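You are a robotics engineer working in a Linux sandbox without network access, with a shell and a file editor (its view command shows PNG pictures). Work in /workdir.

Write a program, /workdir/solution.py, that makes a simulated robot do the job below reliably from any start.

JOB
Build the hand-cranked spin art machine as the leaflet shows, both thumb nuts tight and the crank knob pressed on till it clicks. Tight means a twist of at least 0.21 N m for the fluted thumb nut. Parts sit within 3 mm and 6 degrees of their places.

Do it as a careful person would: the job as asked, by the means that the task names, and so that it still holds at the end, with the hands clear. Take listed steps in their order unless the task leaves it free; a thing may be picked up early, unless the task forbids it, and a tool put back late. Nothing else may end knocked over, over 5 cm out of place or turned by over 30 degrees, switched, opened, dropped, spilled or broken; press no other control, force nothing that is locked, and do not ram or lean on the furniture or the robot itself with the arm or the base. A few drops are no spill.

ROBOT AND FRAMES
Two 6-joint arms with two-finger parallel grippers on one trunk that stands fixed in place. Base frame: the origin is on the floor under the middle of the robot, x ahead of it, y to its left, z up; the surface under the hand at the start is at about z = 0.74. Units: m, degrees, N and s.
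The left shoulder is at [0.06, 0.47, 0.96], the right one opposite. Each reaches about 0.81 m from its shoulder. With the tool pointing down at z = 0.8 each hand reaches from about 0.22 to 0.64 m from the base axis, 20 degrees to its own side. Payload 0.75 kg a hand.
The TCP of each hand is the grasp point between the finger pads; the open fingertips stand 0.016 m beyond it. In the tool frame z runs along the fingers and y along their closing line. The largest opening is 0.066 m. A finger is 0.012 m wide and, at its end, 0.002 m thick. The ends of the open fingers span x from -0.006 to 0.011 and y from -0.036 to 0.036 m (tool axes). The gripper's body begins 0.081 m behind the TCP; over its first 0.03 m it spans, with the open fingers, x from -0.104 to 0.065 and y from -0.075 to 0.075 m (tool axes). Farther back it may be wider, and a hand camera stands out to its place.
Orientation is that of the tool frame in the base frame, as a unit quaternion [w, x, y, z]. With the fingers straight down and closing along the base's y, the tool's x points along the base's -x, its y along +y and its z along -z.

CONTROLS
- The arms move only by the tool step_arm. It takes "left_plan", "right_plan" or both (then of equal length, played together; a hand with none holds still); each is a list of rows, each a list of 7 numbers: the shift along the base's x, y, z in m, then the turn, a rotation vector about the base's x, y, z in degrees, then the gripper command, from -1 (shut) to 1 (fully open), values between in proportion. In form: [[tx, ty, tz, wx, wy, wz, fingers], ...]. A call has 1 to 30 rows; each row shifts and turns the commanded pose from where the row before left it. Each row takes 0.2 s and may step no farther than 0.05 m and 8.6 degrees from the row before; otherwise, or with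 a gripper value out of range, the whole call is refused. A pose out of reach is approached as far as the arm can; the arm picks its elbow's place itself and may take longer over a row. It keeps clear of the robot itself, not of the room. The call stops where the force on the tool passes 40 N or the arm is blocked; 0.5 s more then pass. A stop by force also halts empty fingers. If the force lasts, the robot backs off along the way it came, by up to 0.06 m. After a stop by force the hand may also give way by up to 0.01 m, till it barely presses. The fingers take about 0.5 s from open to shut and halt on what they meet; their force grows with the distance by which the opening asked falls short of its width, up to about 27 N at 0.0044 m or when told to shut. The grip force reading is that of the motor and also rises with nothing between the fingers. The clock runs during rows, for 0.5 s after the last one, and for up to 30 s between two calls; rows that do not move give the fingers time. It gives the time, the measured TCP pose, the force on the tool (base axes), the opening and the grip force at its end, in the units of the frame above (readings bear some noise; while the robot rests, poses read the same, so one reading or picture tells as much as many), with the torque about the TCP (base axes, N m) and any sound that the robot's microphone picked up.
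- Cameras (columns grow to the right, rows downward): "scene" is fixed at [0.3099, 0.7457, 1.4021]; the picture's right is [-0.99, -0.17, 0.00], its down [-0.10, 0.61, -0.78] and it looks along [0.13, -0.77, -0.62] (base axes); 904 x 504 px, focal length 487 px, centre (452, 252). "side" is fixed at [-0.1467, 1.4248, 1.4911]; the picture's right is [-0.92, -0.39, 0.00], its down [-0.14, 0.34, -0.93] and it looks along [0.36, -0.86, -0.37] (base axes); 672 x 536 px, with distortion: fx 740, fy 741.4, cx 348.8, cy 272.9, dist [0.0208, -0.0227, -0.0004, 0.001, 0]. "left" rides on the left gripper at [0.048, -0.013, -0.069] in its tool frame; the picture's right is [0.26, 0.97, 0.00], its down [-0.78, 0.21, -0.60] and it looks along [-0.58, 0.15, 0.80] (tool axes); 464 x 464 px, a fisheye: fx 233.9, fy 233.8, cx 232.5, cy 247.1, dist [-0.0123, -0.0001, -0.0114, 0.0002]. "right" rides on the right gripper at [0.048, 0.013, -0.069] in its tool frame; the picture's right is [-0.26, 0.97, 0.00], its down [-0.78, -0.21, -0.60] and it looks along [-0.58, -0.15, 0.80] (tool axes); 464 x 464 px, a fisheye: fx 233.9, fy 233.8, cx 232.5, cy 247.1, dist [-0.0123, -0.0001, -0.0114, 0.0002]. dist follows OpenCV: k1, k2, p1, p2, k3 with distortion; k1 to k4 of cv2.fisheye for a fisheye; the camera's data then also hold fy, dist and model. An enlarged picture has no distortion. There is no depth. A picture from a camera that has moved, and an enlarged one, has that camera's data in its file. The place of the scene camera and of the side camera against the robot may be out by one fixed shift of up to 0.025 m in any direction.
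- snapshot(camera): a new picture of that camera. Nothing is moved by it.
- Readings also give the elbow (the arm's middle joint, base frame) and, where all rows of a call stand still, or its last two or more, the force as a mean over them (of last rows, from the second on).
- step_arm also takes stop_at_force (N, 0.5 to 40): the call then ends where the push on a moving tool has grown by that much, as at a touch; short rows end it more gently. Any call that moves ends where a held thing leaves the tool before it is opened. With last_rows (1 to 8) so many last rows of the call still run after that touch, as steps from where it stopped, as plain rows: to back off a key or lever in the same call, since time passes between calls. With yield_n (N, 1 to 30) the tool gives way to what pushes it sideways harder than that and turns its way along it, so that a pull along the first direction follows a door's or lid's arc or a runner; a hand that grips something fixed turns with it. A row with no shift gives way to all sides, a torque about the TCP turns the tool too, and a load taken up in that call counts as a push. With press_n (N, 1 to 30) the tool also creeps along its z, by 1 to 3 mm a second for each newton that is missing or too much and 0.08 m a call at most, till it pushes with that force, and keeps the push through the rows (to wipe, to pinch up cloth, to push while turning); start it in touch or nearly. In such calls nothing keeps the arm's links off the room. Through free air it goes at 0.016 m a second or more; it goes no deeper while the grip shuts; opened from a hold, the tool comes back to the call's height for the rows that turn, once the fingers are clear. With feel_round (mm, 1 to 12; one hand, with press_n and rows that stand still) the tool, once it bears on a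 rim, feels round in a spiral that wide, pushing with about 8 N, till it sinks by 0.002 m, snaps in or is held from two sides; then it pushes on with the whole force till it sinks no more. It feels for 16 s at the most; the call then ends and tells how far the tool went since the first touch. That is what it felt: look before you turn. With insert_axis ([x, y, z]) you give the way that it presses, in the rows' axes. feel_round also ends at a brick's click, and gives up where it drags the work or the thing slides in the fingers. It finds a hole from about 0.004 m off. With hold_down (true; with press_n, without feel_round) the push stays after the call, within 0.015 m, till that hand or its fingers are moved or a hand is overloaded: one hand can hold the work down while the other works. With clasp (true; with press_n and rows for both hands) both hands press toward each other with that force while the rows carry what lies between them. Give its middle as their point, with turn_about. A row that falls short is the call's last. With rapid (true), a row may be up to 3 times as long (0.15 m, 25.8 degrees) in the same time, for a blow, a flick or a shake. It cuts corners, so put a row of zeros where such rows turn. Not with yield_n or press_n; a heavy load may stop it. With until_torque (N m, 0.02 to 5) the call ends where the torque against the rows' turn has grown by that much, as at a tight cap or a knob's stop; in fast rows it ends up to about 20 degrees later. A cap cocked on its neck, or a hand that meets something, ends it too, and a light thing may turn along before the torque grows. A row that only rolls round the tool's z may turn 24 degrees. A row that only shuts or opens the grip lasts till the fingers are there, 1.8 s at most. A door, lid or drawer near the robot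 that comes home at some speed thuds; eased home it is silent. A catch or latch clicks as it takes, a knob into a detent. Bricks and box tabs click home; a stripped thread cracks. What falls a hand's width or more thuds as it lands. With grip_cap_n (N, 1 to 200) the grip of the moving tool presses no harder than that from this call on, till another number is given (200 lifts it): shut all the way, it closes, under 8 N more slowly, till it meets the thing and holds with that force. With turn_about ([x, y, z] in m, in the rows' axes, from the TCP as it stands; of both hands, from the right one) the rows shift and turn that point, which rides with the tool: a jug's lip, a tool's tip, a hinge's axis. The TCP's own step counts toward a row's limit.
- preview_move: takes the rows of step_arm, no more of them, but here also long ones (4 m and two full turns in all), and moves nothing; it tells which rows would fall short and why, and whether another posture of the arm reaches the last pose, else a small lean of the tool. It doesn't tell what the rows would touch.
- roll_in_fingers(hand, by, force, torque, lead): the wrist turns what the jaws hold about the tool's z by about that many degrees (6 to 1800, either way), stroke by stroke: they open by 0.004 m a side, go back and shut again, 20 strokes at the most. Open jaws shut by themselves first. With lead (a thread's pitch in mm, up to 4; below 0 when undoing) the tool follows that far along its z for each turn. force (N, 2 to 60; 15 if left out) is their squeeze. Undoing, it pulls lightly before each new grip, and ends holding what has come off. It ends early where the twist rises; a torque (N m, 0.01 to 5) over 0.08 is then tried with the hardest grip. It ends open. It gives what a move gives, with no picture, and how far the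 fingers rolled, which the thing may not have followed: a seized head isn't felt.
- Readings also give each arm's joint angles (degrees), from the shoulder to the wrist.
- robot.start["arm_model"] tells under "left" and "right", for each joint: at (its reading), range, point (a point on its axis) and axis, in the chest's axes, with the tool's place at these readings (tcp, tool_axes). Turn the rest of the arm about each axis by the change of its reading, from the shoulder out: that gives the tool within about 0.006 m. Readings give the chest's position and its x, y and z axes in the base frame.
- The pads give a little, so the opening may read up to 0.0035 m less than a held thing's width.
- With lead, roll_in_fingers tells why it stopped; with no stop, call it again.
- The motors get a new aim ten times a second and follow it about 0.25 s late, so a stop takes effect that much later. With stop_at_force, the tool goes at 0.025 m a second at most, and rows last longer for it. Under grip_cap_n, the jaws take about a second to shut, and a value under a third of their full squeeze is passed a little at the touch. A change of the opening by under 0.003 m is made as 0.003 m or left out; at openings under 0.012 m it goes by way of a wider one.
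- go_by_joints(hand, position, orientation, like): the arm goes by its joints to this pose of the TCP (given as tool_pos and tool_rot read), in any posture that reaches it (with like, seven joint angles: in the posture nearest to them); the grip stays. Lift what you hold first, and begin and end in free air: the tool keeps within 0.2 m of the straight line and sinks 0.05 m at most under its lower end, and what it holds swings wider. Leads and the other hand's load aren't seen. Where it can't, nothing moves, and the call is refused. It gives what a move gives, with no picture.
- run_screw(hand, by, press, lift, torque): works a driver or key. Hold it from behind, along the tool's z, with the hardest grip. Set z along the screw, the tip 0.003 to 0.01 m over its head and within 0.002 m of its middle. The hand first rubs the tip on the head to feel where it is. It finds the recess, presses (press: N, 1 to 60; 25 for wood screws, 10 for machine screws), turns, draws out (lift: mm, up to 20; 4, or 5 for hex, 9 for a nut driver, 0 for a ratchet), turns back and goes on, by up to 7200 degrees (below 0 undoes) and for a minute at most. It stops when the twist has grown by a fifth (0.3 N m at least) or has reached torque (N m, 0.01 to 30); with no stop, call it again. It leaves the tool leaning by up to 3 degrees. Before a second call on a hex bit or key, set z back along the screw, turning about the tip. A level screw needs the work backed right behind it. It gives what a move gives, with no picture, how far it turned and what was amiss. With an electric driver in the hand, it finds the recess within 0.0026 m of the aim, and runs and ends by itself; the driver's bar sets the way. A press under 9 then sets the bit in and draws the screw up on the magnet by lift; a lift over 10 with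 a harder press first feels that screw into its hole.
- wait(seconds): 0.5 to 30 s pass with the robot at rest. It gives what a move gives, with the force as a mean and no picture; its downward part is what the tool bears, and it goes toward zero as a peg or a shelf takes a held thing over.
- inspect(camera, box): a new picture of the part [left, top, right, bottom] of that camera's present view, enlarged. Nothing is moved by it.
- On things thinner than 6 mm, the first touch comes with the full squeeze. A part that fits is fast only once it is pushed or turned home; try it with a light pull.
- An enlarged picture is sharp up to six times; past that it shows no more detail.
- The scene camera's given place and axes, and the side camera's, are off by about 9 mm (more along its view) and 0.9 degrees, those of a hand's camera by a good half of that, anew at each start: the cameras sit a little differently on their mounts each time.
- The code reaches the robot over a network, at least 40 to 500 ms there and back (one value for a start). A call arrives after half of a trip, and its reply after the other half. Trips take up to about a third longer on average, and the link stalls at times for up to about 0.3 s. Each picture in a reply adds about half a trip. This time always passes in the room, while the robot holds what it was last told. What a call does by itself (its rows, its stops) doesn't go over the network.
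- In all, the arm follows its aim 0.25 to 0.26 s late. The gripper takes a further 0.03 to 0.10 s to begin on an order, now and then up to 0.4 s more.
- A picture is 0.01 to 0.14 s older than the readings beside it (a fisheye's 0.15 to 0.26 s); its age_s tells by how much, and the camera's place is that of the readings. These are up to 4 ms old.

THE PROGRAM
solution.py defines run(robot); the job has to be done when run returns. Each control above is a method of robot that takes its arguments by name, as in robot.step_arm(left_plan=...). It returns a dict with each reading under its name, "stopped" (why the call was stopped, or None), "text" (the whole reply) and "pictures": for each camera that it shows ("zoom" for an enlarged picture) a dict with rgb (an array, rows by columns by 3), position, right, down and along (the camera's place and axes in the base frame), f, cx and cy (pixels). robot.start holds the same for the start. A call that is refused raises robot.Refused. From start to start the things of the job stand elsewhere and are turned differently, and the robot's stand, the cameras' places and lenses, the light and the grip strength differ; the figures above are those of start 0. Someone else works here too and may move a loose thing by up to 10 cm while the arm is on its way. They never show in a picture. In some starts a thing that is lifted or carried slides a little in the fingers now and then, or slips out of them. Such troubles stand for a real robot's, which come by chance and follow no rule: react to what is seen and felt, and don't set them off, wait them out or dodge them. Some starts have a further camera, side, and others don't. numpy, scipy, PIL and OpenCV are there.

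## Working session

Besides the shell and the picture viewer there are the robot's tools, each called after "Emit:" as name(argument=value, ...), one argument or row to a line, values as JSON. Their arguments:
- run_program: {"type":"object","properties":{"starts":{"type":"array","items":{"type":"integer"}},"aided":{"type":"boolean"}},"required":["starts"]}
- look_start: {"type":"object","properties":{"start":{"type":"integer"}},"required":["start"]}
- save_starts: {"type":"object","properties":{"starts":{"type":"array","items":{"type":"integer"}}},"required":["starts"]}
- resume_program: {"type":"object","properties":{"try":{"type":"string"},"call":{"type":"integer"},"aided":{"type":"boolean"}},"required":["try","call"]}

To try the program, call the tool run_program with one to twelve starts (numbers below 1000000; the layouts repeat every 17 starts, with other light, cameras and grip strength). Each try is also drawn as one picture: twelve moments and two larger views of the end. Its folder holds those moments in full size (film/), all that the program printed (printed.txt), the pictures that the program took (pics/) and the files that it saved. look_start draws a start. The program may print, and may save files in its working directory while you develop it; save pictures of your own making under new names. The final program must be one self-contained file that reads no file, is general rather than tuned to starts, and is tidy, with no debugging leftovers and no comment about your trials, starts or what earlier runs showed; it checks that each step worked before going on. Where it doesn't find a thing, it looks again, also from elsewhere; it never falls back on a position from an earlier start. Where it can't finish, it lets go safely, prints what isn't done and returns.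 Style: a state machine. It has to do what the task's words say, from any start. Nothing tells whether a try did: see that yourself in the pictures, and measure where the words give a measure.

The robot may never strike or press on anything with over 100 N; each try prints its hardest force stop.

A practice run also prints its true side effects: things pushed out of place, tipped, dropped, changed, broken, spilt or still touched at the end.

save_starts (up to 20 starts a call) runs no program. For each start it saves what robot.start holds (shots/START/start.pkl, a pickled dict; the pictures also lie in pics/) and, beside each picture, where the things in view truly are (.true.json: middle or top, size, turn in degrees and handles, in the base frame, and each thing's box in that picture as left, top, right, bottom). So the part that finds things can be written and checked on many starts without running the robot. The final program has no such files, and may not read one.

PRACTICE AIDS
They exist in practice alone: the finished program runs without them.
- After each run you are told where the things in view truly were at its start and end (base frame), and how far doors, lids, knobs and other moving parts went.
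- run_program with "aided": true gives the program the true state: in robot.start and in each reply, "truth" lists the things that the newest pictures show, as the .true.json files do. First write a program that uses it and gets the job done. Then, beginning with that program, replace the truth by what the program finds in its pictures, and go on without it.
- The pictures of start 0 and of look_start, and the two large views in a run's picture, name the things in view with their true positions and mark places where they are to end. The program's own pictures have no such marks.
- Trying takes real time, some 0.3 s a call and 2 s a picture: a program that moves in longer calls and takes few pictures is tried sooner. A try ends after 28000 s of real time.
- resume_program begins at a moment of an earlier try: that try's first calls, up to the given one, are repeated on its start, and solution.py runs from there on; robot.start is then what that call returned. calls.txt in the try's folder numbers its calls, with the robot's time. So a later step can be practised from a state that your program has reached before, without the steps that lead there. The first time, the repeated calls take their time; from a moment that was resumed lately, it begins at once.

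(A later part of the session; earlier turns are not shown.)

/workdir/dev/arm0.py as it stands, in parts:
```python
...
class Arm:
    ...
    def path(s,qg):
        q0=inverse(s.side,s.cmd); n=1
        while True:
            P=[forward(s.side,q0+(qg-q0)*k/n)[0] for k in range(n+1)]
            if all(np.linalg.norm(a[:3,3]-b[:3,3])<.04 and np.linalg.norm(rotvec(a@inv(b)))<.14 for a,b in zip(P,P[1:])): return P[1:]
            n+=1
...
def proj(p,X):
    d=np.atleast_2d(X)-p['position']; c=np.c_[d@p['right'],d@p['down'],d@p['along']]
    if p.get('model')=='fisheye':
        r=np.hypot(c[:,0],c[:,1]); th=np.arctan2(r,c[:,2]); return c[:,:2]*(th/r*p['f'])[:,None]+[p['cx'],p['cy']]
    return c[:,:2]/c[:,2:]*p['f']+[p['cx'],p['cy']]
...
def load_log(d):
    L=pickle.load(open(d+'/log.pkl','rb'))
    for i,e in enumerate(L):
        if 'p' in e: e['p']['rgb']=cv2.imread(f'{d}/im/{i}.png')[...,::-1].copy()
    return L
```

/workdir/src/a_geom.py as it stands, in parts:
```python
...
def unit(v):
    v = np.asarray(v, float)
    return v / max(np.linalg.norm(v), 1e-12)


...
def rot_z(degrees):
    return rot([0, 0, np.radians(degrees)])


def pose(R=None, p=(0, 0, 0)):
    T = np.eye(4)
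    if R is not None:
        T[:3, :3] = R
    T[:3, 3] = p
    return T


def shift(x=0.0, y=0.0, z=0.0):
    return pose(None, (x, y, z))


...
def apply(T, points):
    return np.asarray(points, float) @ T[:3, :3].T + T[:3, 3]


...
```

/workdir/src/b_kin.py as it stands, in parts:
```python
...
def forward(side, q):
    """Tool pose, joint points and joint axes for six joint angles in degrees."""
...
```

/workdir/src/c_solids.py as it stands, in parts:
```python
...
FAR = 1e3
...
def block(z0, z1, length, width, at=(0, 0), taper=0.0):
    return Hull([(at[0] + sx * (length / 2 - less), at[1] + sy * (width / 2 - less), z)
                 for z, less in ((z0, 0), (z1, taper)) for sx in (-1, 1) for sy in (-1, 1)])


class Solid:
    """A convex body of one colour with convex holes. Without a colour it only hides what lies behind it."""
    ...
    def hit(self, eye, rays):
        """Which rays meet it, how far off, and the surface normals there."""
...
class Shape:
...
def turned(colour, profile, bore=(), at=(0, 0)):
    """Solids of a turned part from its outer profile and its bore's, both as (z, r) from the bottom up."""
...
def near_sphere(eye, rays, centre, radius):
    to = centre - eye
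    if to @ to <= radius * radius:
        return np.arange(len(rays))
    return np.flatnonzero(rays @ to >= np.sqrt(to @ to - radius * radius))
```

View /workdir/dev/m.png

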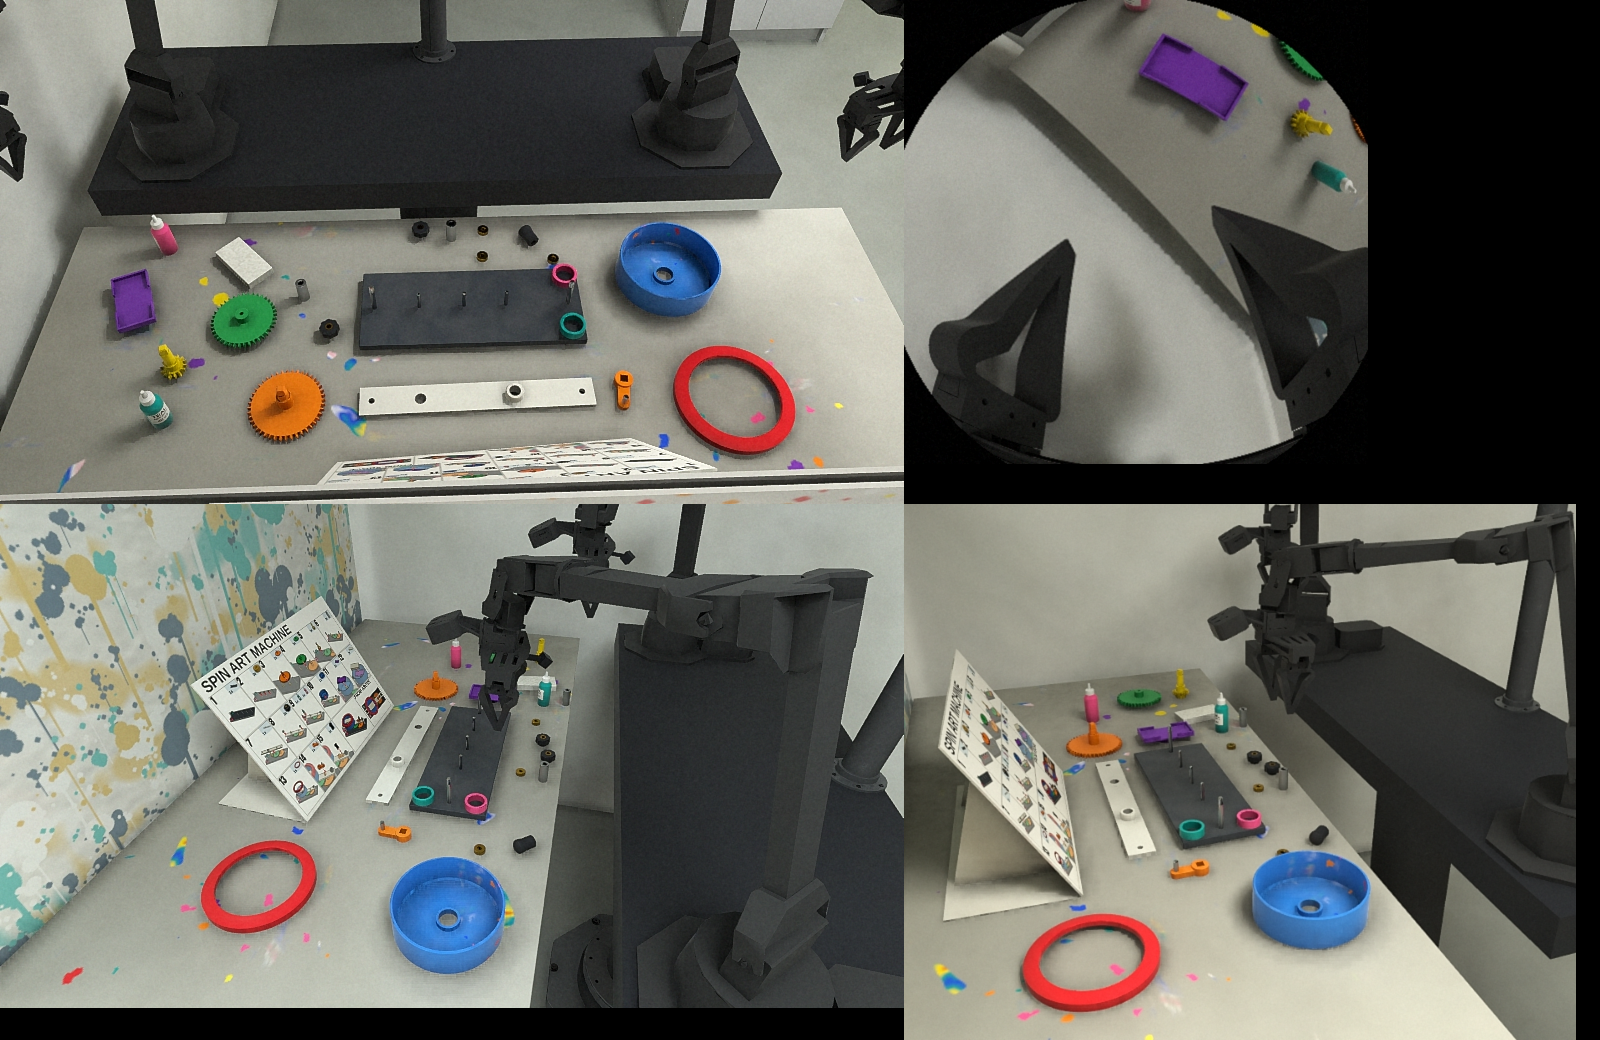

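```bash
cd /workdir
python3 - <<'E'
import sys; sys.path.insert(0,'dev')
from arm0 import *
L=load_log('runs/008_start5')
P=[(i,e) for i,e in enumerate(L) if e['kind']=='pic' and e['box']]
sel=[]
for n in [('crank gear','top'),('crank gear','low'),('double gear','top'),('double gear','low'),('canvas cradle','top'),('canvas cradle','low'),('guard ring','low'),('boss','low'),('splash bowl','top'),('stud','top'),('fingers',0.4),('fingers',-1)]:
    c=[e for i,e in P if e['tag']==n]
    sel.append(c[0]['p']['rgb'][::-1,::-1] if c else np.zeros((464,464,3),np.uint8))
for k in(-1,-2): sel[k]=(255*(sel[k]/255.)**.6).astype(np.uint8)
cv2.imwrite('dev/m.png',np.vstack([np.hstack(sel[i:i+4]) for i in (0,4,8)])[...,::-1])
E
```

```text
(no output)
```

View /workdir/dev/m.png

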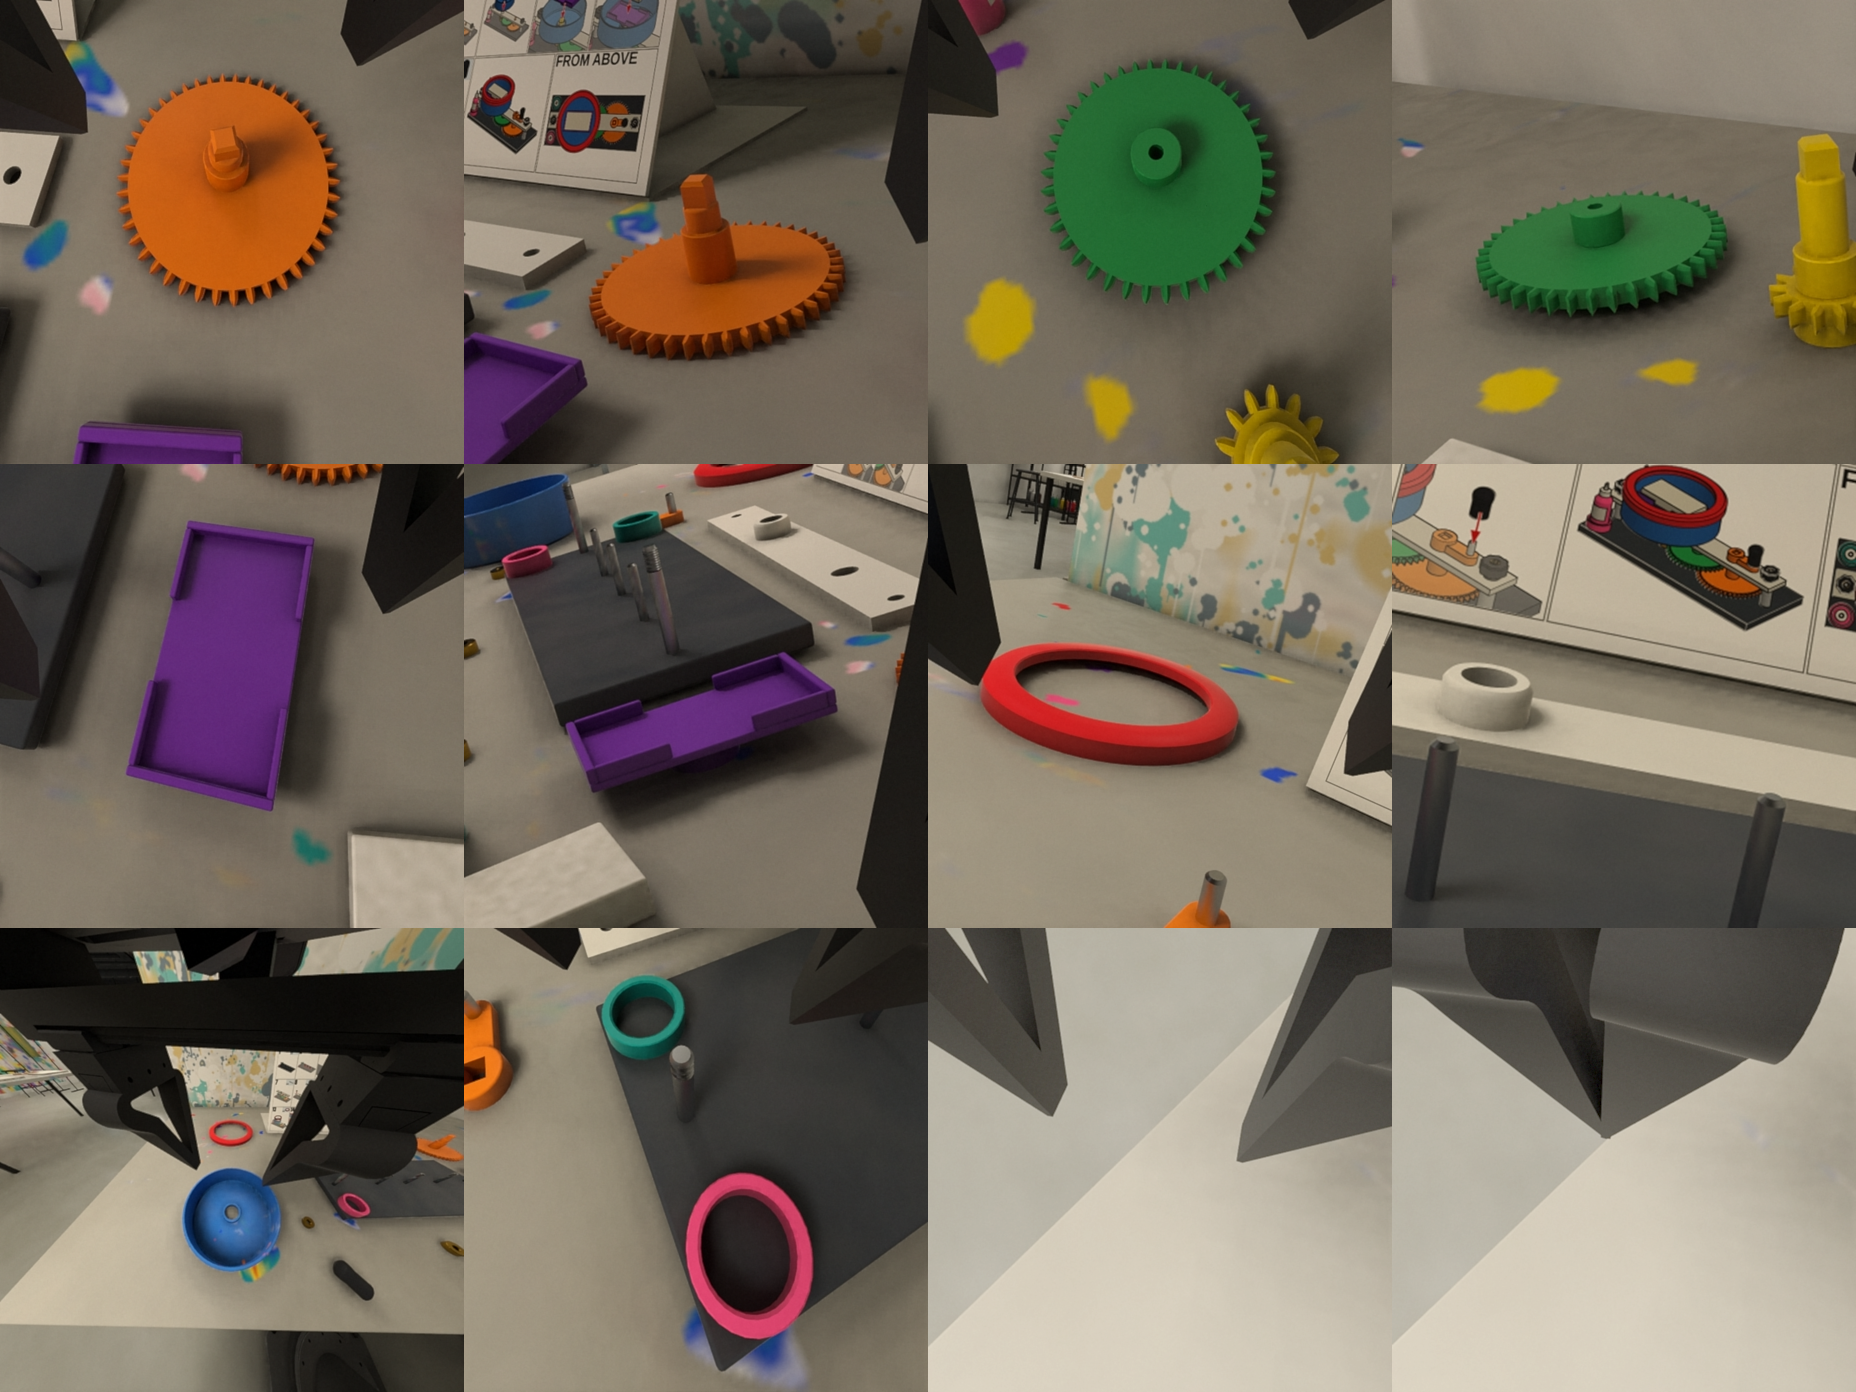

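```bash
cd /workdir; python3 - <<'E'
import sys; sys.path.insert(0,'dev')
from arm0 import *
# colour statistics relative to the table
for s in (0,1,3,5,8,9,11,12):
    st=pickle.load(open(f'shots/{s}/start.pkl','rb'))
    for cam in ('scene','right'):
        im=st['pictures'][cam]['rgb']; p=st['pictures'][cam]
        import json
        T=json.load(open(f'shots/{s}/pics/000_{cam}.true.json'))['things']
        b=[t for t in json.load(open(f'shots/{s}/pics/000_scene.true.json'))['things'] if t['name']=='spin art base'][0]['centre']
        g=np.array([[b[0]+x,b[1]+y,.74] for x in np.linspace(-.18,.2,20) for y in np.linspace(-.6,.5,40)])
        uv=proj(p,g).round().astype(int); ok=(uv>=0).all(1)&(uv[:,0]<im.shape[1])&(uv[:,1]<im.shape[0]); c=im[uv[ok,1],uv[ok,0]].astype(float)
        c=c[(c.min(1)>70)&(np.ptp(c,axis=1)<.3*c.max(1))]; w=np.median(c,0)
        print(s,cam,w,(w/w[1]).round(2),np.percentile(c[:,1],[5,95]),end=' | ')
    print()
E
```

```text
0 scene [182. 166. 139.] [1.1  1.   0.84] [ 82. 241.] | 0 right [187. 172. 147.] [1.09 1.   0.85] [ 88.  247.5] | 
1 scene [165.  162.  146.5] [1.02 1.   0.9 ] [ 81.   247.35] | 1 right [176.  158.5 137. ] [1.11 1.   0.86] [ 84.   236.45] | 
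3 scene [165.5 157.  139. ] [1.05 1.   0.89] [109.   217.25] | 3 right [119. 111.  97.] [1.07 1.   0.87] [ 86.8 153.2] | 
5 scene [140. 142. 132.] [0.99 1.   0.93] [104. 190.] | 5 right [141. 130. 113.] [1.08 1.   0.87] [ 93.6 177. ] | 
8 scene [175.5 165.  146. ] [1.06 1.   0.88] [ 76. 230.] | 8 right [156. 148. 128.] [1.05 1.   0.86] [ 93.1  202.95] | 
9 scene [189.  177.  158.5] [1.07 1.   0.9 ] [ 78.  251.1] | 9 right [172. 156. 135.] [1.1  1.   0.87] [ 78.85 212.  ] | 
11 scene [146. 145. 134.] [1.01 1.   0.92] [ 99. 212.] | 11 right [121. 119. 109.] [1.02 1.   0.92] [ 85.   167.35] | 
12 scene [140. 141. 127.] [0.99 1.   0.9 ] [ 92. 213.] | 12 right [142. 140. 126.] [1.01 1.   0.9 ] [ 94.1 202.9] | 
```

```bash
cd /workdir; cat > src/e_vision.py <<'E'
from c_solids import *


# ---------------------------------------------------------------- fitting shapes to the edges in pictures

TABLE_Z = 0.74
WHITE = np.array([1.04, 1.0, 0.89], np.float32)
HUES = {"orange": (25, 11), "yellow": (54, 11), "brass": (42, 14), "green": (135, 20), "teal": (175, 14),
        "blue": (213, 16), "purple": (275, 20), "pink": (338, 12), "red": (357, 10)}
GREYS = {"table": 1.0, "white": 1.3, "slate": 0.42, "black": 0.27, "steel": 0.7}
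COLOURS = [None, *GREYS, *HUES]
SHADE = np.array([0.0, *GREYS.values(), *[0.0] * len(HUES)])


def hue_sat_value(rgb):
    hsv = cv2.cvtColor((rgb / WHITE).astype(np.float32).reshape(-1, 1, 3), cv2.COLOR_RGB2HSV).reshape(rgb.shape)
    return hsv[..., 0], hsv[..., 1] * hsv[..., 2] / (hsv[..., 2] + 12), hsv[..., 2]


def likeness(colour, hue, sat):
    """How well hues and saturations suit a colour, from 0 to 1."""
    if colour in HUES:
        middle, width = HUES[colour]
        off = np.abs((hue - middle + 180) % 360 - 180) / width
        return np.clip(2 - off, 0, 1) * np.clip((sat - 0.17) / 0.2, 0, 1)
    return np.clip((0.55 - sat) / 0.25, 0, 1)


class View:
    """One picture with its lens."""

    def __init__(self, picture):
        self.rgb = np.asarray(picture["rgb"], np.float32)
        self.size = np.array(self.rgb.shape[1::-1])
        self.f = np.array([picture["f"], picture.get("fy", picture["f"])])
        self.middle = np.array([picture["cx"], picture["cy"]]) - 0.5
        u, _, vt = np.linalg.svd(np.array([picture["right"], picture["down"], picture["along"]]).T)
        self.given = pose(u @ vt, picture["position"])
        self.fisheye = picture.get("model") == "fisheye"
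        self.angles = np.linspace(0, 1.45, 3000)
        if self.fisheye:
            self.radii = self.angles * np.polyval([*picture["dist"][::-1], 1], self.angles ** 2)

    def project(self, points):
        if not self.fisheye:
            return points[:, :2] / np.maximum(points[:, 2:], 1e-4) * self.f + self.middle
        off = np.maximum(np.linalg.norm(points[:, :2], axis=1), 1e-9)
        radius = np.interp(np.arctan2(off, points[:, 2]), self.angles, self.radii)
        return points[:, :2] * (radius / off)[:, None] * self.f + self.middle

    def rays(self, pixels):
        flat = (np.asarray(pixels, float) - self.middle) / self.f
        radius = np.maximum(np.linalg.norm(flat, axis=1), 1e-9)
        angle = np.interp(radius, self.radii, self.angles) if self.fisheye else np.arctan(radius)
        return np.c_[flat * (np.sin(angle) / radius)[:, None], np.cos(angle)]

    def shows(self, pixels, margin=3.0):
        inside = ((pixels >= margin) & (pixels <= self.size - 1 - margin)).all(1)
        if self.fisheye:
            inside &= np.linalg.norm(pixels - self.middle, axis=1) < 1.05 * self.f[0] - margin
        return inside

    def sample(self, pixels):
        return cv2.remap(self.rgb, pixels.astype(np.float32), None, cv2.INTER_CUBIC, borderMode=cv2.BORDER_REPLICATE)


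class Thing:
    def __init__(self, name, shape, at=None):
        self.name, self.shape, self.pose = name, shape, at


def cast(things, eye, rays):
    """For rays from the eye: the distance, colour number, normal and index of the thing that each meets first."""
    down = rays[:, 2] < -1e-3
    depth = np.where(down, (TABLE_Z - 0.0005 - eye[2]) / np.minimum(rays[:, 2], -1e-3), FAR)
    colour, normal, owner = down.astype(int), np.tile(UP, (len(rays), 1)), np.full(len(rays), -1)
    for k, thing in enumerate(things):
        R = thing.pose[:3, :3]
        near = near_sphere(eye, rays, apply(thing.pose, thing.shape.centre), thing.shape.radius)
        if not len(near):
            continue
        local_eye, local = (eye - thing.pose[:3, 3]) @ R, rays[near] @ R
        for solid in thing.shape.solids:
            close = near_sphere(local_eye, local, solid.body.centre, solid.body.radius)
            if not len(close):
                continue
            met, t, normals = solid.hit(local_eye, local[close])
            index = near[close[met]]
            first = t < depth[index]
            index = index[first]
            depth[index], normal[index], owner[index] = t[first], normals[first] @ R.T, k
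            colour[index] = COLOURS.index(solid.colour)
    return depth, colour, normal, owner


class Edges:
    """Points on the edges of some things that a view should show, with the colours on both sides."""

    def __init__(self, view, camera, subjects, things, spacing=5.0, most=260):
        self.view = view
        eye, back = camera[:3, 3], inv(camera)
        found = [np.zeros((0, 7))]
        for k, thing in enumerate(subjects):
            local_eye = apply(inv(thing.pose), eye)
            away = np.linalg.norm(thing.shape.centre - local_eye)
            step = max(spacing * away / view.f[0], thing.shape.radius / 50)
            outline = thing.shape.outline(local_eye, step)
            found.append(np.c_[apply(thing.pose, outline[:, :3]), outline[:, 3:] @ thing.pose[:3, :3].T,
                               np.full(len(outline), k)])
        found = np.vstack(found)
        seen = apply(back, found[:, :3])
        found = found[view.shows(view.project(seen)) & (seen[:, 2] > 0.01)]
        to = found[:, :3] - eye
        away = np.linalg.norm(to, axis=1)
        found = found[cast(things, eye, to / away[:, None])[0] > away - 2e-4]
        pixels = view.project(apply(back, found[:, :3]))
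        along = view.project(apply(back, found[:, :3] + 1e-4 * found[:, 3:6])) - pixels
        across = np.c_[-along[:, 1], along[:, 0]] / np.maximum(np.linalg.norm(along, axis=1), 1e-9)[:, None]
        probes = np.vstack([pixels + offset * across for offset in (-2.5, -0.1, 0.1, 2.5)])
        depth, colour, normal, _ = (x.reshape(4, len(found), *x.shape[1:])
                                    for x in cast(things, eye, view.rays(probes) @ camera[:3, :3].T))
        bends = (normal[:-1] * normal[1:]).sum(-1)
        jumps = np.abs(np.diff(depth, axis=0)) > 0.004
        plain = (colour[0] == colour[1]) & (colour[2] == colour[3]) & (colour > 0).all(0)
        border = colour[1] != colour[2]
        crease = ~border & ((bends[1] < 0.85) | jumps[1]) & (bends[0] > 0.8) & (bends[2] > 0.8)
        keep = []
        for k in range(len(subjects)):
            own = np.flatnonzero(plain & (border | crease) & (found[:, 6] == k))
            keep.append(own[np.linspace(0, len(own) - 1, min(len(own), most)).astype(int)])
        keep = np.concatenate(keep)
        self.points, self.owner = found[keep, :3], found[keep, 6].astype(int)
        self.pixels, self.across = pixels[keep], across[keep]
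        self.before, self.after, self.border = colour[1][keep], colour[2][keep], border[keep]
        moved = [view.project(apply(back, self.points + 1e-5 * axis)) for axis in np.eye(3)]
        self.gain = np.stack([((m - self.pixels) * self.across).sum(1) / 1e-5 for m in moved], 1)

    def search(self, reach):
        """Looks across each edge: self.score tells how well each half-pixel step suits it."""
        steps = np.arange(-2 * int(reach) - 7, 2 * int(reach) + 8) / 2
        where = self.pixels[:, None] + steps[None, :, None] * self.across[:, None]
        beside = 0.8 * self.across[:, None, ::-1] * [1, -1]
        rgb = np.clip(sum(self.view.sample(where + k * beside) for k in (-1, 0, 1)) / 3, 0, 255)
        change = rgb[:, 2:] - rgb[:, :-2]
        light = change @ np.array([0.3, 0.59, 0.11], np.float32)
        slope = np.sqrt(light ** 2 + 0.15 * ((change - light[..., None]) ** 2).sum(-1))
        left, mid, right = slope[:, 3:-5], slope[:, 4:-4], slope[:, 5:-3]
        hue, sat, value = hue_sat_value(rgb)
        fits = []
        for colours, part in ((self.before, np.s_[1:-9]), (self.after, np.s_[9:-1])):
            fit = np.ones_like(mid)
            for c in np.unique(colours):
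                rows = colours == c
                fit[rows] = likeness(COLOURS[c], hue[rows, part], sat[rows, part])
            fits.append(0.04 + 0.96 * fit)
        ratio = np.log((value[:, 9:-1] + 8) / (value[:, 1:-9] + 8))
        wanted = np.sign(SHADE[self.after] - SHADE[self.before]) * ((SHADE[self.after] > 0) & (SHADE[self.before] > 0))
        steel = COLOURS.index("steel")
        wanted = wanted * (self.before != steel) * (self.after != steel)
        order = np.where(wanted[:, None] == 0, 1, np.clip(0.1 + wanted[:, None] * ratio / 0.08, 0.04, 1))
        floor = np.where(self.border, 0.05, 0.025)[:, None] * value[:, 5:-5] + 1.5
        strength = mid ** 2 / (mid ** 2 + floor ** 2)
        strength = strength * np.minimum(1, (mid / np.maximum(ndimage.maximum_filter1d(mid, 13), 1e-6)) ** 2 * 1.5)
        shown = self.view.shows(where[:, 5:-5].reshape(-1, 2), 2).reshape(mid.shape)
        self.score = (mid >= left) * (mid > right) * shown * strength * fits[0] * fits[1] * order
        self.offset = steps[5:-5] + 0.25 * (left - right) / np.minimum(left - 2 * mid + right, -1e-6)
        self.offset = np.clip(self.offset, steps[5:-5] - 0.3, steps[5:-5] + 0.3)


def spread(mm, degrees):
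    """Standard deviations of a pose as a square root of its covariance."""
    return np.diag(np.r_[np.broadcast_to(mm, 3) / 1e3, np.radians(np.broadcast_to(degrees, 3))])


class Freedom:
    """Lets some things, and perhaps the camera, move as one body about a pivot."""

    def __init__(self, root, pivot, things=(), camera=False):
        self.root, self.pivot, self.things, self.camera = root, np.array(pivot, float), list(things), camera
        self.value = np.zeros(root.shape[1])
        self.covariance = root @ root.T

    def columns(self, edges, subjects):
        moves = np.array([thing in self.things for thing in subjects])[edges.owner].astype(float) - self.camera
        return moves[:, None] * np.c_[edges.gain, np.cross(edges.points - self.pivot, edges.gain)] @ self.root

    def advance(self, step):
        self.value += step
        twist = self.root @ step
        move = shift(*self.pivot + twist[:3]) @ pose(rot(twist[3:])) @ shift(*-self.pivot)
        self.pivot += twist[:3]
        for thing in self.things:
            thing.pose = move @ thing.pose
        return move


def vote(score, J, limit):
    """A coarse search along the directions in which the prediction is least sure. Gives the step and its grain."""
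    u, s, vt = np.linalg.svd(J, full_matrices=False)
    sway = s / np.sqrt(len(J))
    count = int(min((sway > 1.0).sum(), 3))
    if count == 0:
        return np.zeros(J.shape[1]), 1.5
    grain = max(1.2, np.prod(5.2 * sway[:count]) ** (1 / count) / (17, 34, 17)[count - 1], *sway[count:count + 1] * 0.7)
    grids = [np.arange(-int(2.6 * w / grain), int(2.6 * w / grain) + 1) * grain / w for w in sway[:count]]
    tries = np.stack(np.meshgrid(*grids), -1).reshape(-1, count)
    tries = tries[(tries ** 2).sum(1) <= 2.9 ** 2]
    rows = np.linspace(0, len(J) - 1, min(len(J), 300)).astype(int)
    wide = np.minimum(ndimage.gaussian_filter1d(score[rows], 2 * grain, mode="constant") * 5 * grain, 1)
    index = np.rint(2 * tries @ (u[rows, :count] * s[:count]).T + score.shape[1] // 2).astype(int)
    total = wide[np.arange(len(rows)), np.clip(index, 0, score.shape[1] - 1)].mean(1)
    return tries[np.argmax(total - limit * (tries ** 2).sum(1))] @ vt[:count], 1.3 * grain


class Fit:
    """Moves the freedoms till the subjects' edges lie on those of the views, which share one camera pose."""

    def __init__(self, views, camera, subjects, things, freedoms, coarse=True, rounds=3):
        self.camera, self.subjects, self.edges = camera, subjects, []
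        self.support = {thing: (0.0, 0) for thing in subjects}
        grain = 1.5
        for turn in range(rounds):
            edges = [e for e in (Edges(view, self.camera, subjects, things) for view in views) if len(e.points)]
            if sum(len(e.points) for e in edges) < 6:
                return
            J = np.vstack([np.hstack([free.columns(e, subjects) for free in freedoms]) for e in edges])
            value = np.concatenate([free.value for free in freedoms])
            searching = coarse and turn == 0
            reach = np.clip(3 * np.percentile(np.linalg.norm(J, axis=1), 90), 5, 70) if searching else 3 + 2 * grain
            for e in edges:
                e.search(reach)
            score, offset = np.vstack([e.score for e in edges]), np.vstack([e.offset for e in edges])
            step = np.zeros(len(value))
            if searching:
                step, grain = vote(score, J, 0.004)
            best = np.argsort(-score, axis=1)[:, :8]
            score, offset = np.take_along_axis(score, best, 1), np.take_along_axis(offset, best, 1)
            trust = np.concatenate([np.where(e.border, 1.0, 0.5) for e in edges])
            for width in np.geomspace(grain, max(grain / 2.5, 0.6), 8):
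                miss = offset - (J @ step)[:, None]
                near = score * np.exp(-0.5 * (miss / width) ** 2)
                weight = near / (near.sum(1, keepdims=True) + 0.15) * trust[:, None] / (1.3 * width) ** 2
                information = J.T @ (J * weight.sum(1)[:, None]) + np.eye(len(step))
                step += np.linalg.solve(information, J.T @ (weight * miss).sum(1) - value - step)
            moved = np.sqrt(np.mean((J @ step) ** 2))
            grain = max(grain / 2, 1.0, min(moved / 4, 4))
            covariance, start = np.linalg.inv(information), 0
            for free in freedoms:
                part = slice(start, start + len(free.value))
                move = free.advance(step[part])
                free.covariance = free.root @ covariance[part, part] @ free.root.T
                self.camera = move @ self.camera if free.camera else self.camera
                start = part.stop
            miss = offset - (J @ step)[:, None]
            match = np.minimum((score * np.exp(-0.5 * (miss / 1.2) ** 2)).max(1) * 2, 1)
            owner = np.concatenate([e.owner for e in edges])
            self.edges, self.match, self.miss, self.score = edges, match, miss, score
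            self.support = {thing: ((match * trust)[owner == k].sum() / max(trust[owner == k].sum(), 1),
                                    int((owner == k).sum())) for k, thing in enumerate(subjects)}
            if moved < 0.4 and not searching:
                return
E
cat > dev/viz.py <<'E'
import sys; sys.path.insert(0,'/workdir/src'); sys.path.insert(0,'/workdir/dev')
from e_vision import *
from arm0 import load_log
import pickle
np.set_printoptions(precision=2,suppress=True,linewidth=200)
def overlay(view,camera,subjects,things,scale=2,gamma=.8,box=None,spacing=3):
    im=(255*(np.clip(view.rgb,0,255)/255)**gamma).astype(np.uint8)
    im=cv2.resize(im,None,fx=scale,fy=scale,interpolation=cv2.INTER_CUBIC)
    e=Edges(view,camera,subjects,things,spacing=spacing,most=2000)
    if len(e.points):
        e.search(3); m=(e.score*np.exp(-.5*(e.offset/1.0)**2)).max(1)
        for p,k in zip(e.pixels,m):
            q=((p+.5)*scale-.5)*16
            cv2.circle(im,(int(q[0]),int(q[1])),16,(0,255,0) if k>.3 else (255,0,255),-1,cv2.LINE_AA,4)
    return im
def sheet(ims,cols,path='/workdir/dev/m.png'):
    h=max(i.shape[0] for i in ims); w=max(i.shape[1] for i in ims)
    out=np.zeros((h*((len(ims)+cols-1)//cols),w*cols,3),np.uint8)
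    for k,i in enumerate(ims): out[k//cols*h:k//cols*h+i.shape[0],k%cols*w:k%cols*w+i.shape[1]]=i
    cv2.imwrite(path,out[...,::-1])
def truth(L):
    tr=L[0]['r']['truth']; return tr['things'] if isinstance(tr,dict) else tr
def tpose(t): return pose(rot_z(t['yaw']),(*t['centre'][:2],t['foot_top_z'][0]))
E
cat > dev/t1.py <<'E'
from viz import *
import time
def base_shape(L=360,W=140,H=12,hx=-160,hy=52,hr=20,hri=16,hh=26,sx=157,top=75):
    s=[Solid('slate',block(0,H,L,W))]
    for c,y in (('teal',hy),('pink',-hy)): s+=turned(c,[(H,hr),(hh,hr)],[(H,hri),(hh,hri)],(hx,y))
    for x in(-sx,sx): s+=turned('steel',[(H,4),(top,4)],at=(x,0))
    for x in(-60,7.5,80): s+=turned('steel',[(H,3),(42,3)],at=(x,0))
    return Shape(s)
if __name__=='__main__':
    L=load_log('runs/008_start11')
    b=Thing('base',base_shape(),tpose(truth(L)[0]))
    V=[View(e['p']) for e in L if e['kind']=='scene' and e['tag'] in('full','tile')]
    t=time.time()
    f=Fit(V[:1],V[0].given,[b],[b],[Freedom(spread(9,.8),V[0].given[:3,3],camera=True)]); print(f.support.values(),time.time()-t)
    f=Fit(V[1:],f.camera,[b],[b],[Freedom(spread(3,.2),V[0].given[:3,3],camera=True)]); print(f.support.values(),time.time()-t)
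    sheet([overlay(V[i],f.camera,[b],[b],1) for i in (7,11)],2)
E
python3 dev/t1.py
```

```text
dict_values([(np.float64(0.8650230187687836), 260)]) 0.0428769588470459
dict_values([(np.float64(0.562959070071255), 475)]) 0.13573312759399414
```

View /workdir/dev/m.png

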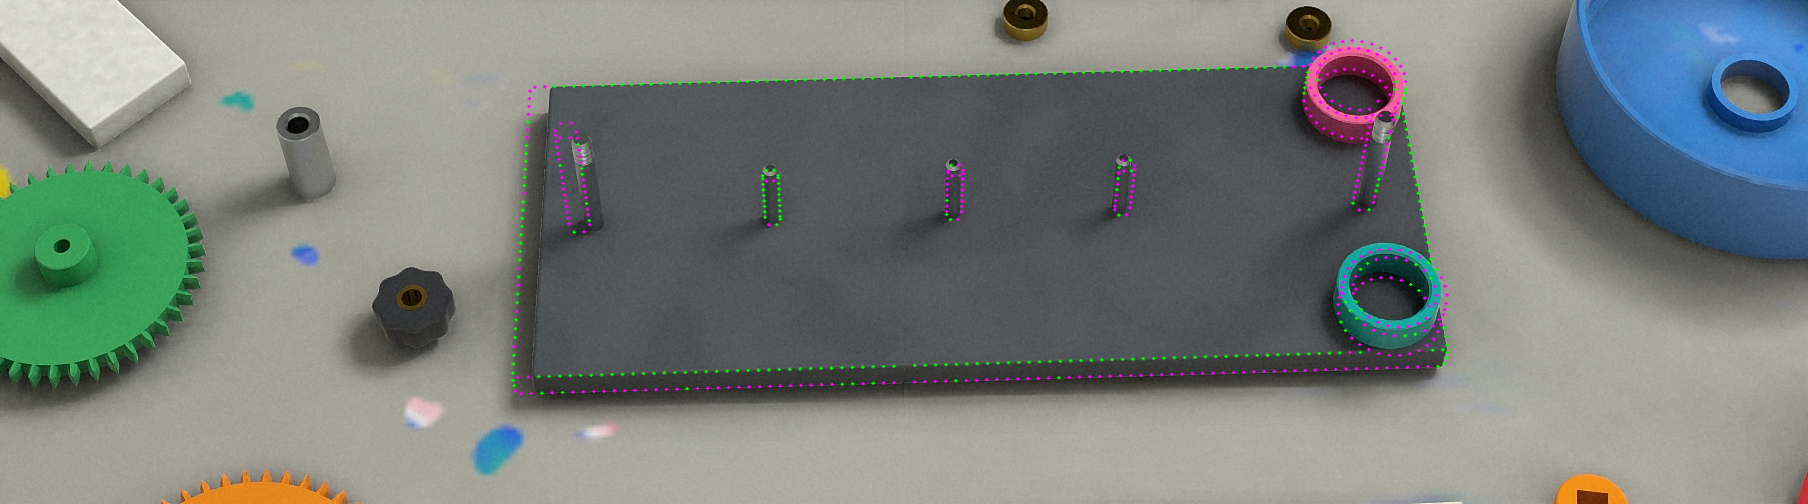

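```bash
cd /workdir; cat > dev/t2.py <<'E'
from viz import *
L=load_log('runs/008_start5')
ims=[]
for i,e in enumerate(L):
    if e['kind']=='pic' and e['side']=='left' and e['tag'][0]=='fingers' and not e['box']:
        print(i,e['tag'],L[i-1]['r']['left_opening'])
        if e['tag'][1] in(1,-0.3):
            im=cv2.resize((255*np.clip(e['p']['rgb']/110.,0,1)**.8).astype(np.uint8),None,fx=2,fy=2,interpolation=cv2.INTER_CUBIC); ims.append(im[200:900])
H=[cv2.resize((255*np.clip(e['p']['rgb']/130.,0,1)).astype(np.uint8),None,fx=1,fy=1) for e in L if e.get('tag')=='hand' and e['side']=='left']
sheet(ims+H,2)
E
python3 dev/t2.py
```

```text
125 ('fingers', 1) 0.066
128 ('fingers', 0.4) 0.046
131 ('fingers', -0.3) 0.023
134 ('fingers', -1) 0.0
```

View /workdir/dev/m.png

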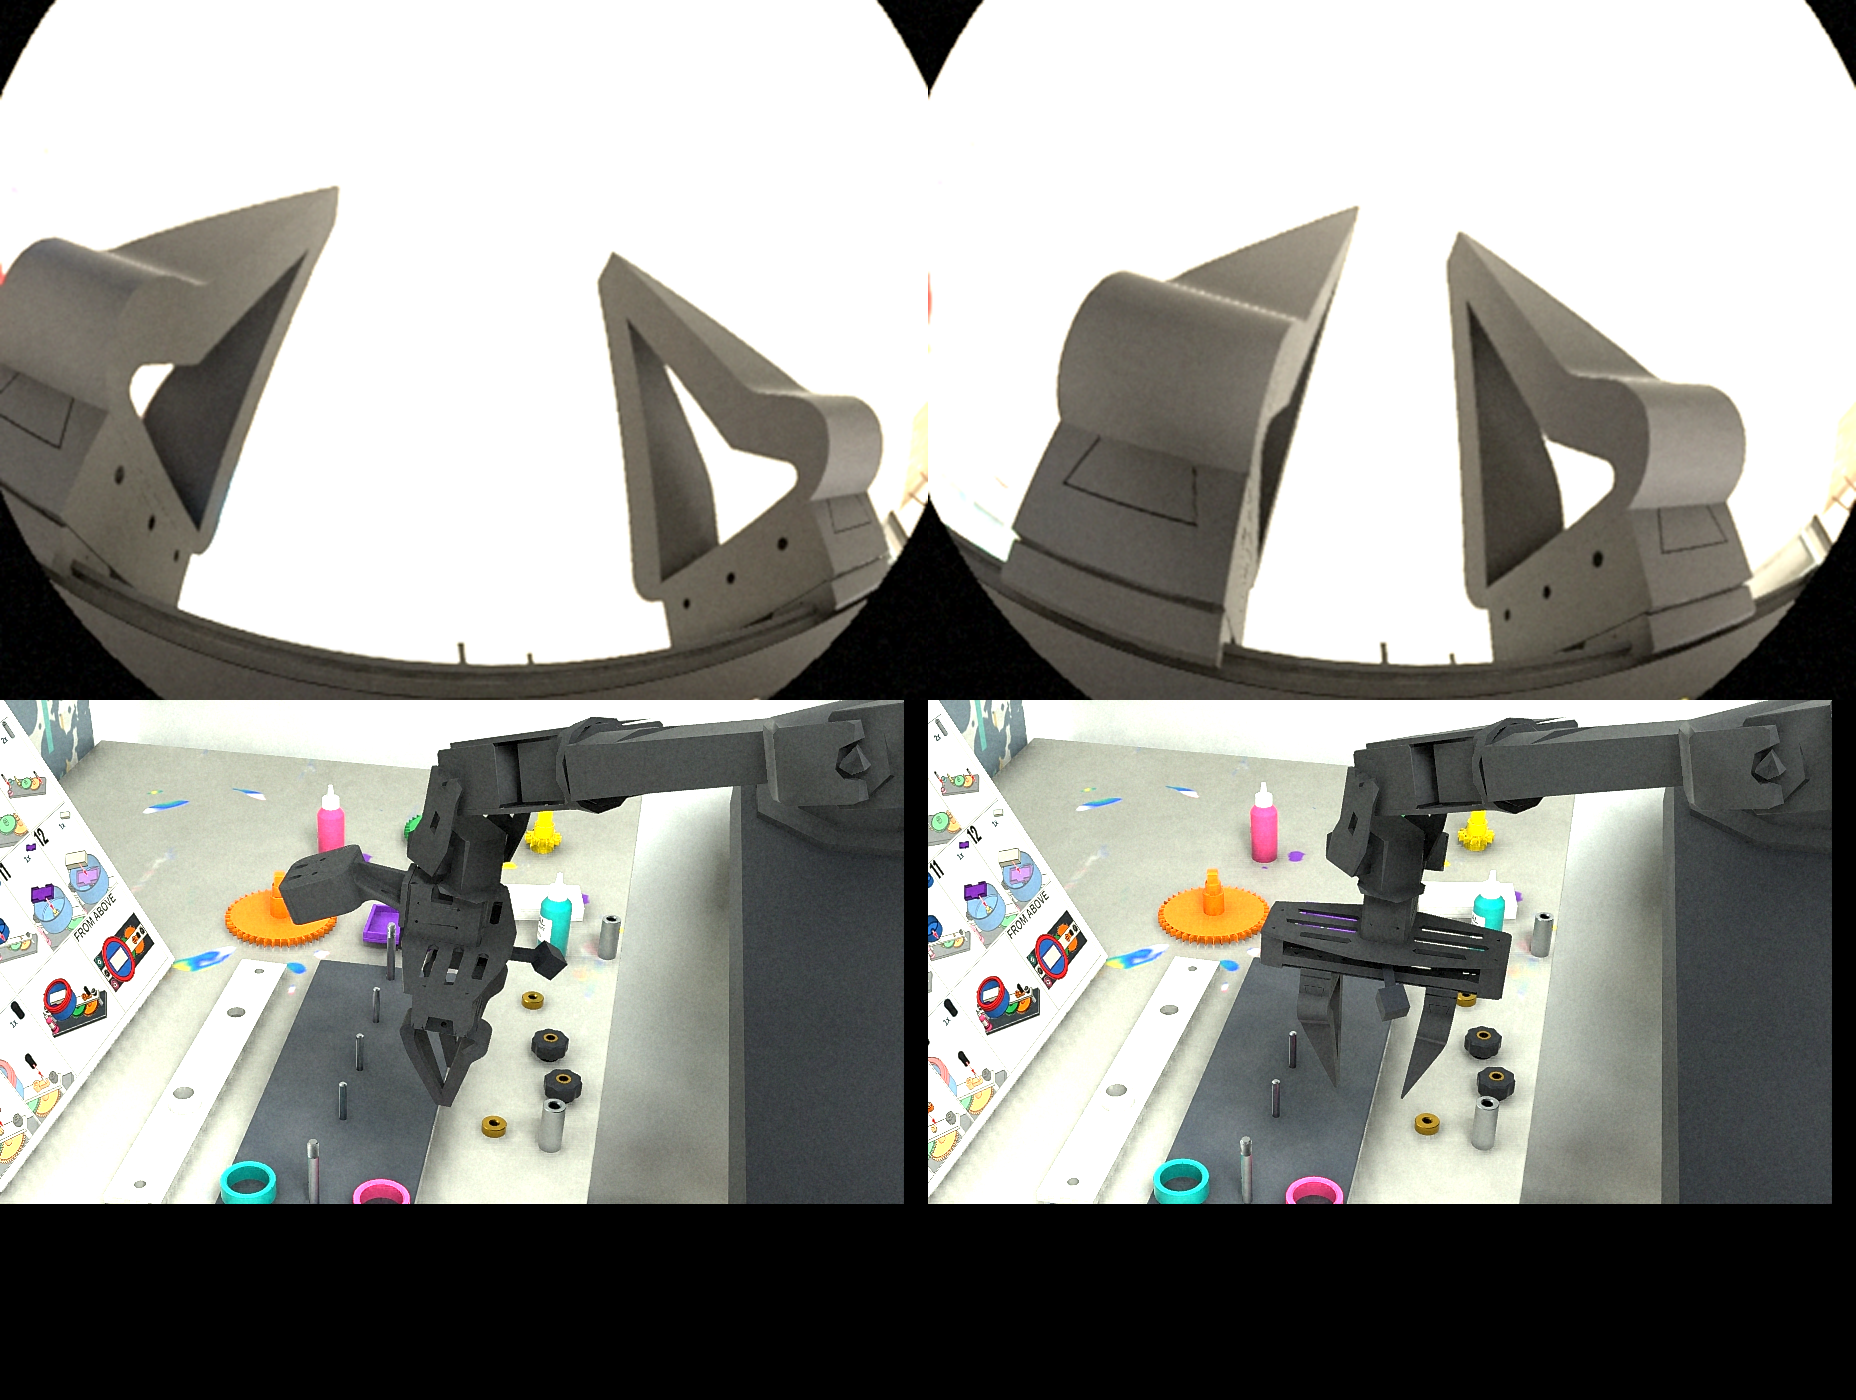

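```bash
cd /workdir; cat > dev/t3.py <<'E'
from viz import *
from arm0 import read_q
L=load_log('runs/008_start5')
e=L[125]; v=View(e['p']); T=forward('left',e['q'])[0]; C=inv(T)@v.given; print(C[:3,3]*1000,C[:3,:3].T)
def ray(p): return C[:3,:3]@v.rays(np.array([[(p[0]+.5)/2-.5,(p[1]+200.5)/2-.5]]))[0]
pts={'tipnear':[(-1,66,338,187),(1,66,613,253),(-1,23,430,207),(1,23,532,232)],
'tipfar':[(-1,66,336,218),(1,66,599,283),(1,23,520,263)],
'base':[(-1,66,207,548),(1,66,636,593),(1,23,539,598)],
'apex':[(-1,66,306,251),(1,66,627,317),(1,23,541,300)],
'holebase':[(-1,66,199,531),(1,66,662,582),(1,23,560,587)],
'holekink':[(-1,66,203,361),(1,66,734,448),(1,23,617,437)],
'kink':[(-1,66,205,285),(1,66,752,391),(1,23,623,376),(-1,23,385,318)],
'outkink':[(-1,66,102,251),(1,66,806,392),(1,23,732,381),(-1,23,238,281)],
'bulgelow':[(-1,66,108,410),(1,66,812,500),(1,23,711,507),(-1,23,320,473)],
'bulgelowout':[(1,66,863,491),(1,23,799,502),(-1,23,134,421)],
'foot':[(-1,66,66,525),(1,66,833,610),(1,23,725,650),(-1,23,296,610)],
'footout':[(1,66,887,565),(1,23,826,612),(-1,23,87,535)],
'root':[(-1,66,178,606),(1,66,672,648),(1,23,566,662)]}
def res(x):
    out=[]
    R=rot(x[1:4]/57.3)
    for k,(n,obs) in enumerate(pts.items()):
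        X=x[4+3*k:7+3*k].copy()
        if n in('tipnear','tipfar'): out.append(X[1]*3)
        for s,o,u,w in obs:
            d=np.array([X[0],s*(X[1]+o/2),X[2]])-(C[:3,3]*1000+[0,x[0],0]); out+=list((unit(d)-R@ray((u,w)))*234)
    return np.r_[out,x[1:4]/.5]
o=optimize.least_squares(res,np.r_[0,0,0,0,np.tile([0,0,-20],len(pts))],loss='soft_l1'); print(o.x[:4],np.std(o.fun))
for k,n in enumerate(pts): print(n,o.x[4+3*k:7+3*k])
E
python3 dev/t3.py
```

```text
[ 48.19 -13.84 -68.31] [[ 0.26  0.97 -0.  ]
 [-0.77  0.21 -0.6 ]
 [-0.58  0.16  0.8 ]]
[-2.49  0.35 -0.15  0.13] 2.5352750589514623
tipnear [ 0.86  0.48 26.52]
tipfar [-7.28  0.05 25.33]
base [-33.37   7.73 -44.27]
apex [-6.24  2.9  10.19]
holebase [-22.74   6.72 -45.34]
holekink [  5.43   4.36 -33.91]
kink [ 12.66   5.19 -28.19]
outkink [ 11.68  24.27 -25.64]
bulgelow [ 12.76   8.05 -48.78]
bulgelowout [ 11.86  26.64 -48.38]
foot [ 10.58   8.01 -60.89]
footout [ 11.21  26.56 -62.28]
root [-23.48   6.96 -58.82]
```

```bash
cd /workdir; cat >> dev/t3.py <<'E'
print('free gap')
def res2(x):
    out=[]
    R=rot(x[1:4]/57.3)
    for k,(n,obs) in enumerate(pts.items()):
        X=x[5+3*k:8+3*k].copy()
        if n in('tipnear','tipfar'): out.append(X[1]*3)
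        for s,o,u,w in obs:
            o=66 if o==66 else x[4]
            d=np.array([X[0],s*(X[1]+o/2),X[2]])-(C[:3,3]*1000+[0,x[0],0]); out+=list((unit(d)-R@ray((u,w)))*234)
    return np.r_[out,x[1:4]/.5]
o=optimize.least_squares(res2,np.r_[0,0,0,0,23,np.tile([0,0,-20],len(pts))],loss='soft_l1'); print(o.x[:5],np.std(o.fun))
for k,n in enumerate(pts): print(n,o.x[5+3*k:8+3*k])
print(o.fun[:26])
E
python3 dev/t3.py | tail -17
```

```text
root [-23.48   6.96 -58.82]
free gap
[-2.04  0.41 -0.15  0.17 24.09] 2.5041193910619097
tipnear [ 1.44  0.07 25.38]
tipfar [-7.14 -0.07 25.09]
base [-31.63   6.83 -44.76]
apex [-5.21  2.17  8.7 ]
holebase [-21.22   5.84 -45.81]
holekink [  6.34   3.53 -34.63]
kink [ 13.48   4.26 -29.11]
outkink [ 12.48  22.94 -26.57]
bulgelow [ 13.6    7.03 -49.24]
bulgelowout [ 12.66  25.23 -48.81]
foot [ 11.52   6.98 -61.09]
footout [ 12.07  25.11 -62.36]
root [-21.87   6.04 -59.01]
[ 0.2  -0.17  0.58  0.02 -0.03 -0.07  0.02 -0.03  0.1  -0.02  0.23  0.46 -0.02 -0.2  -1.33 -0.2  -0.82  0.63 -0.28  0.52  0.39  0.34  0.13  0.28  0.07  1.04]
```

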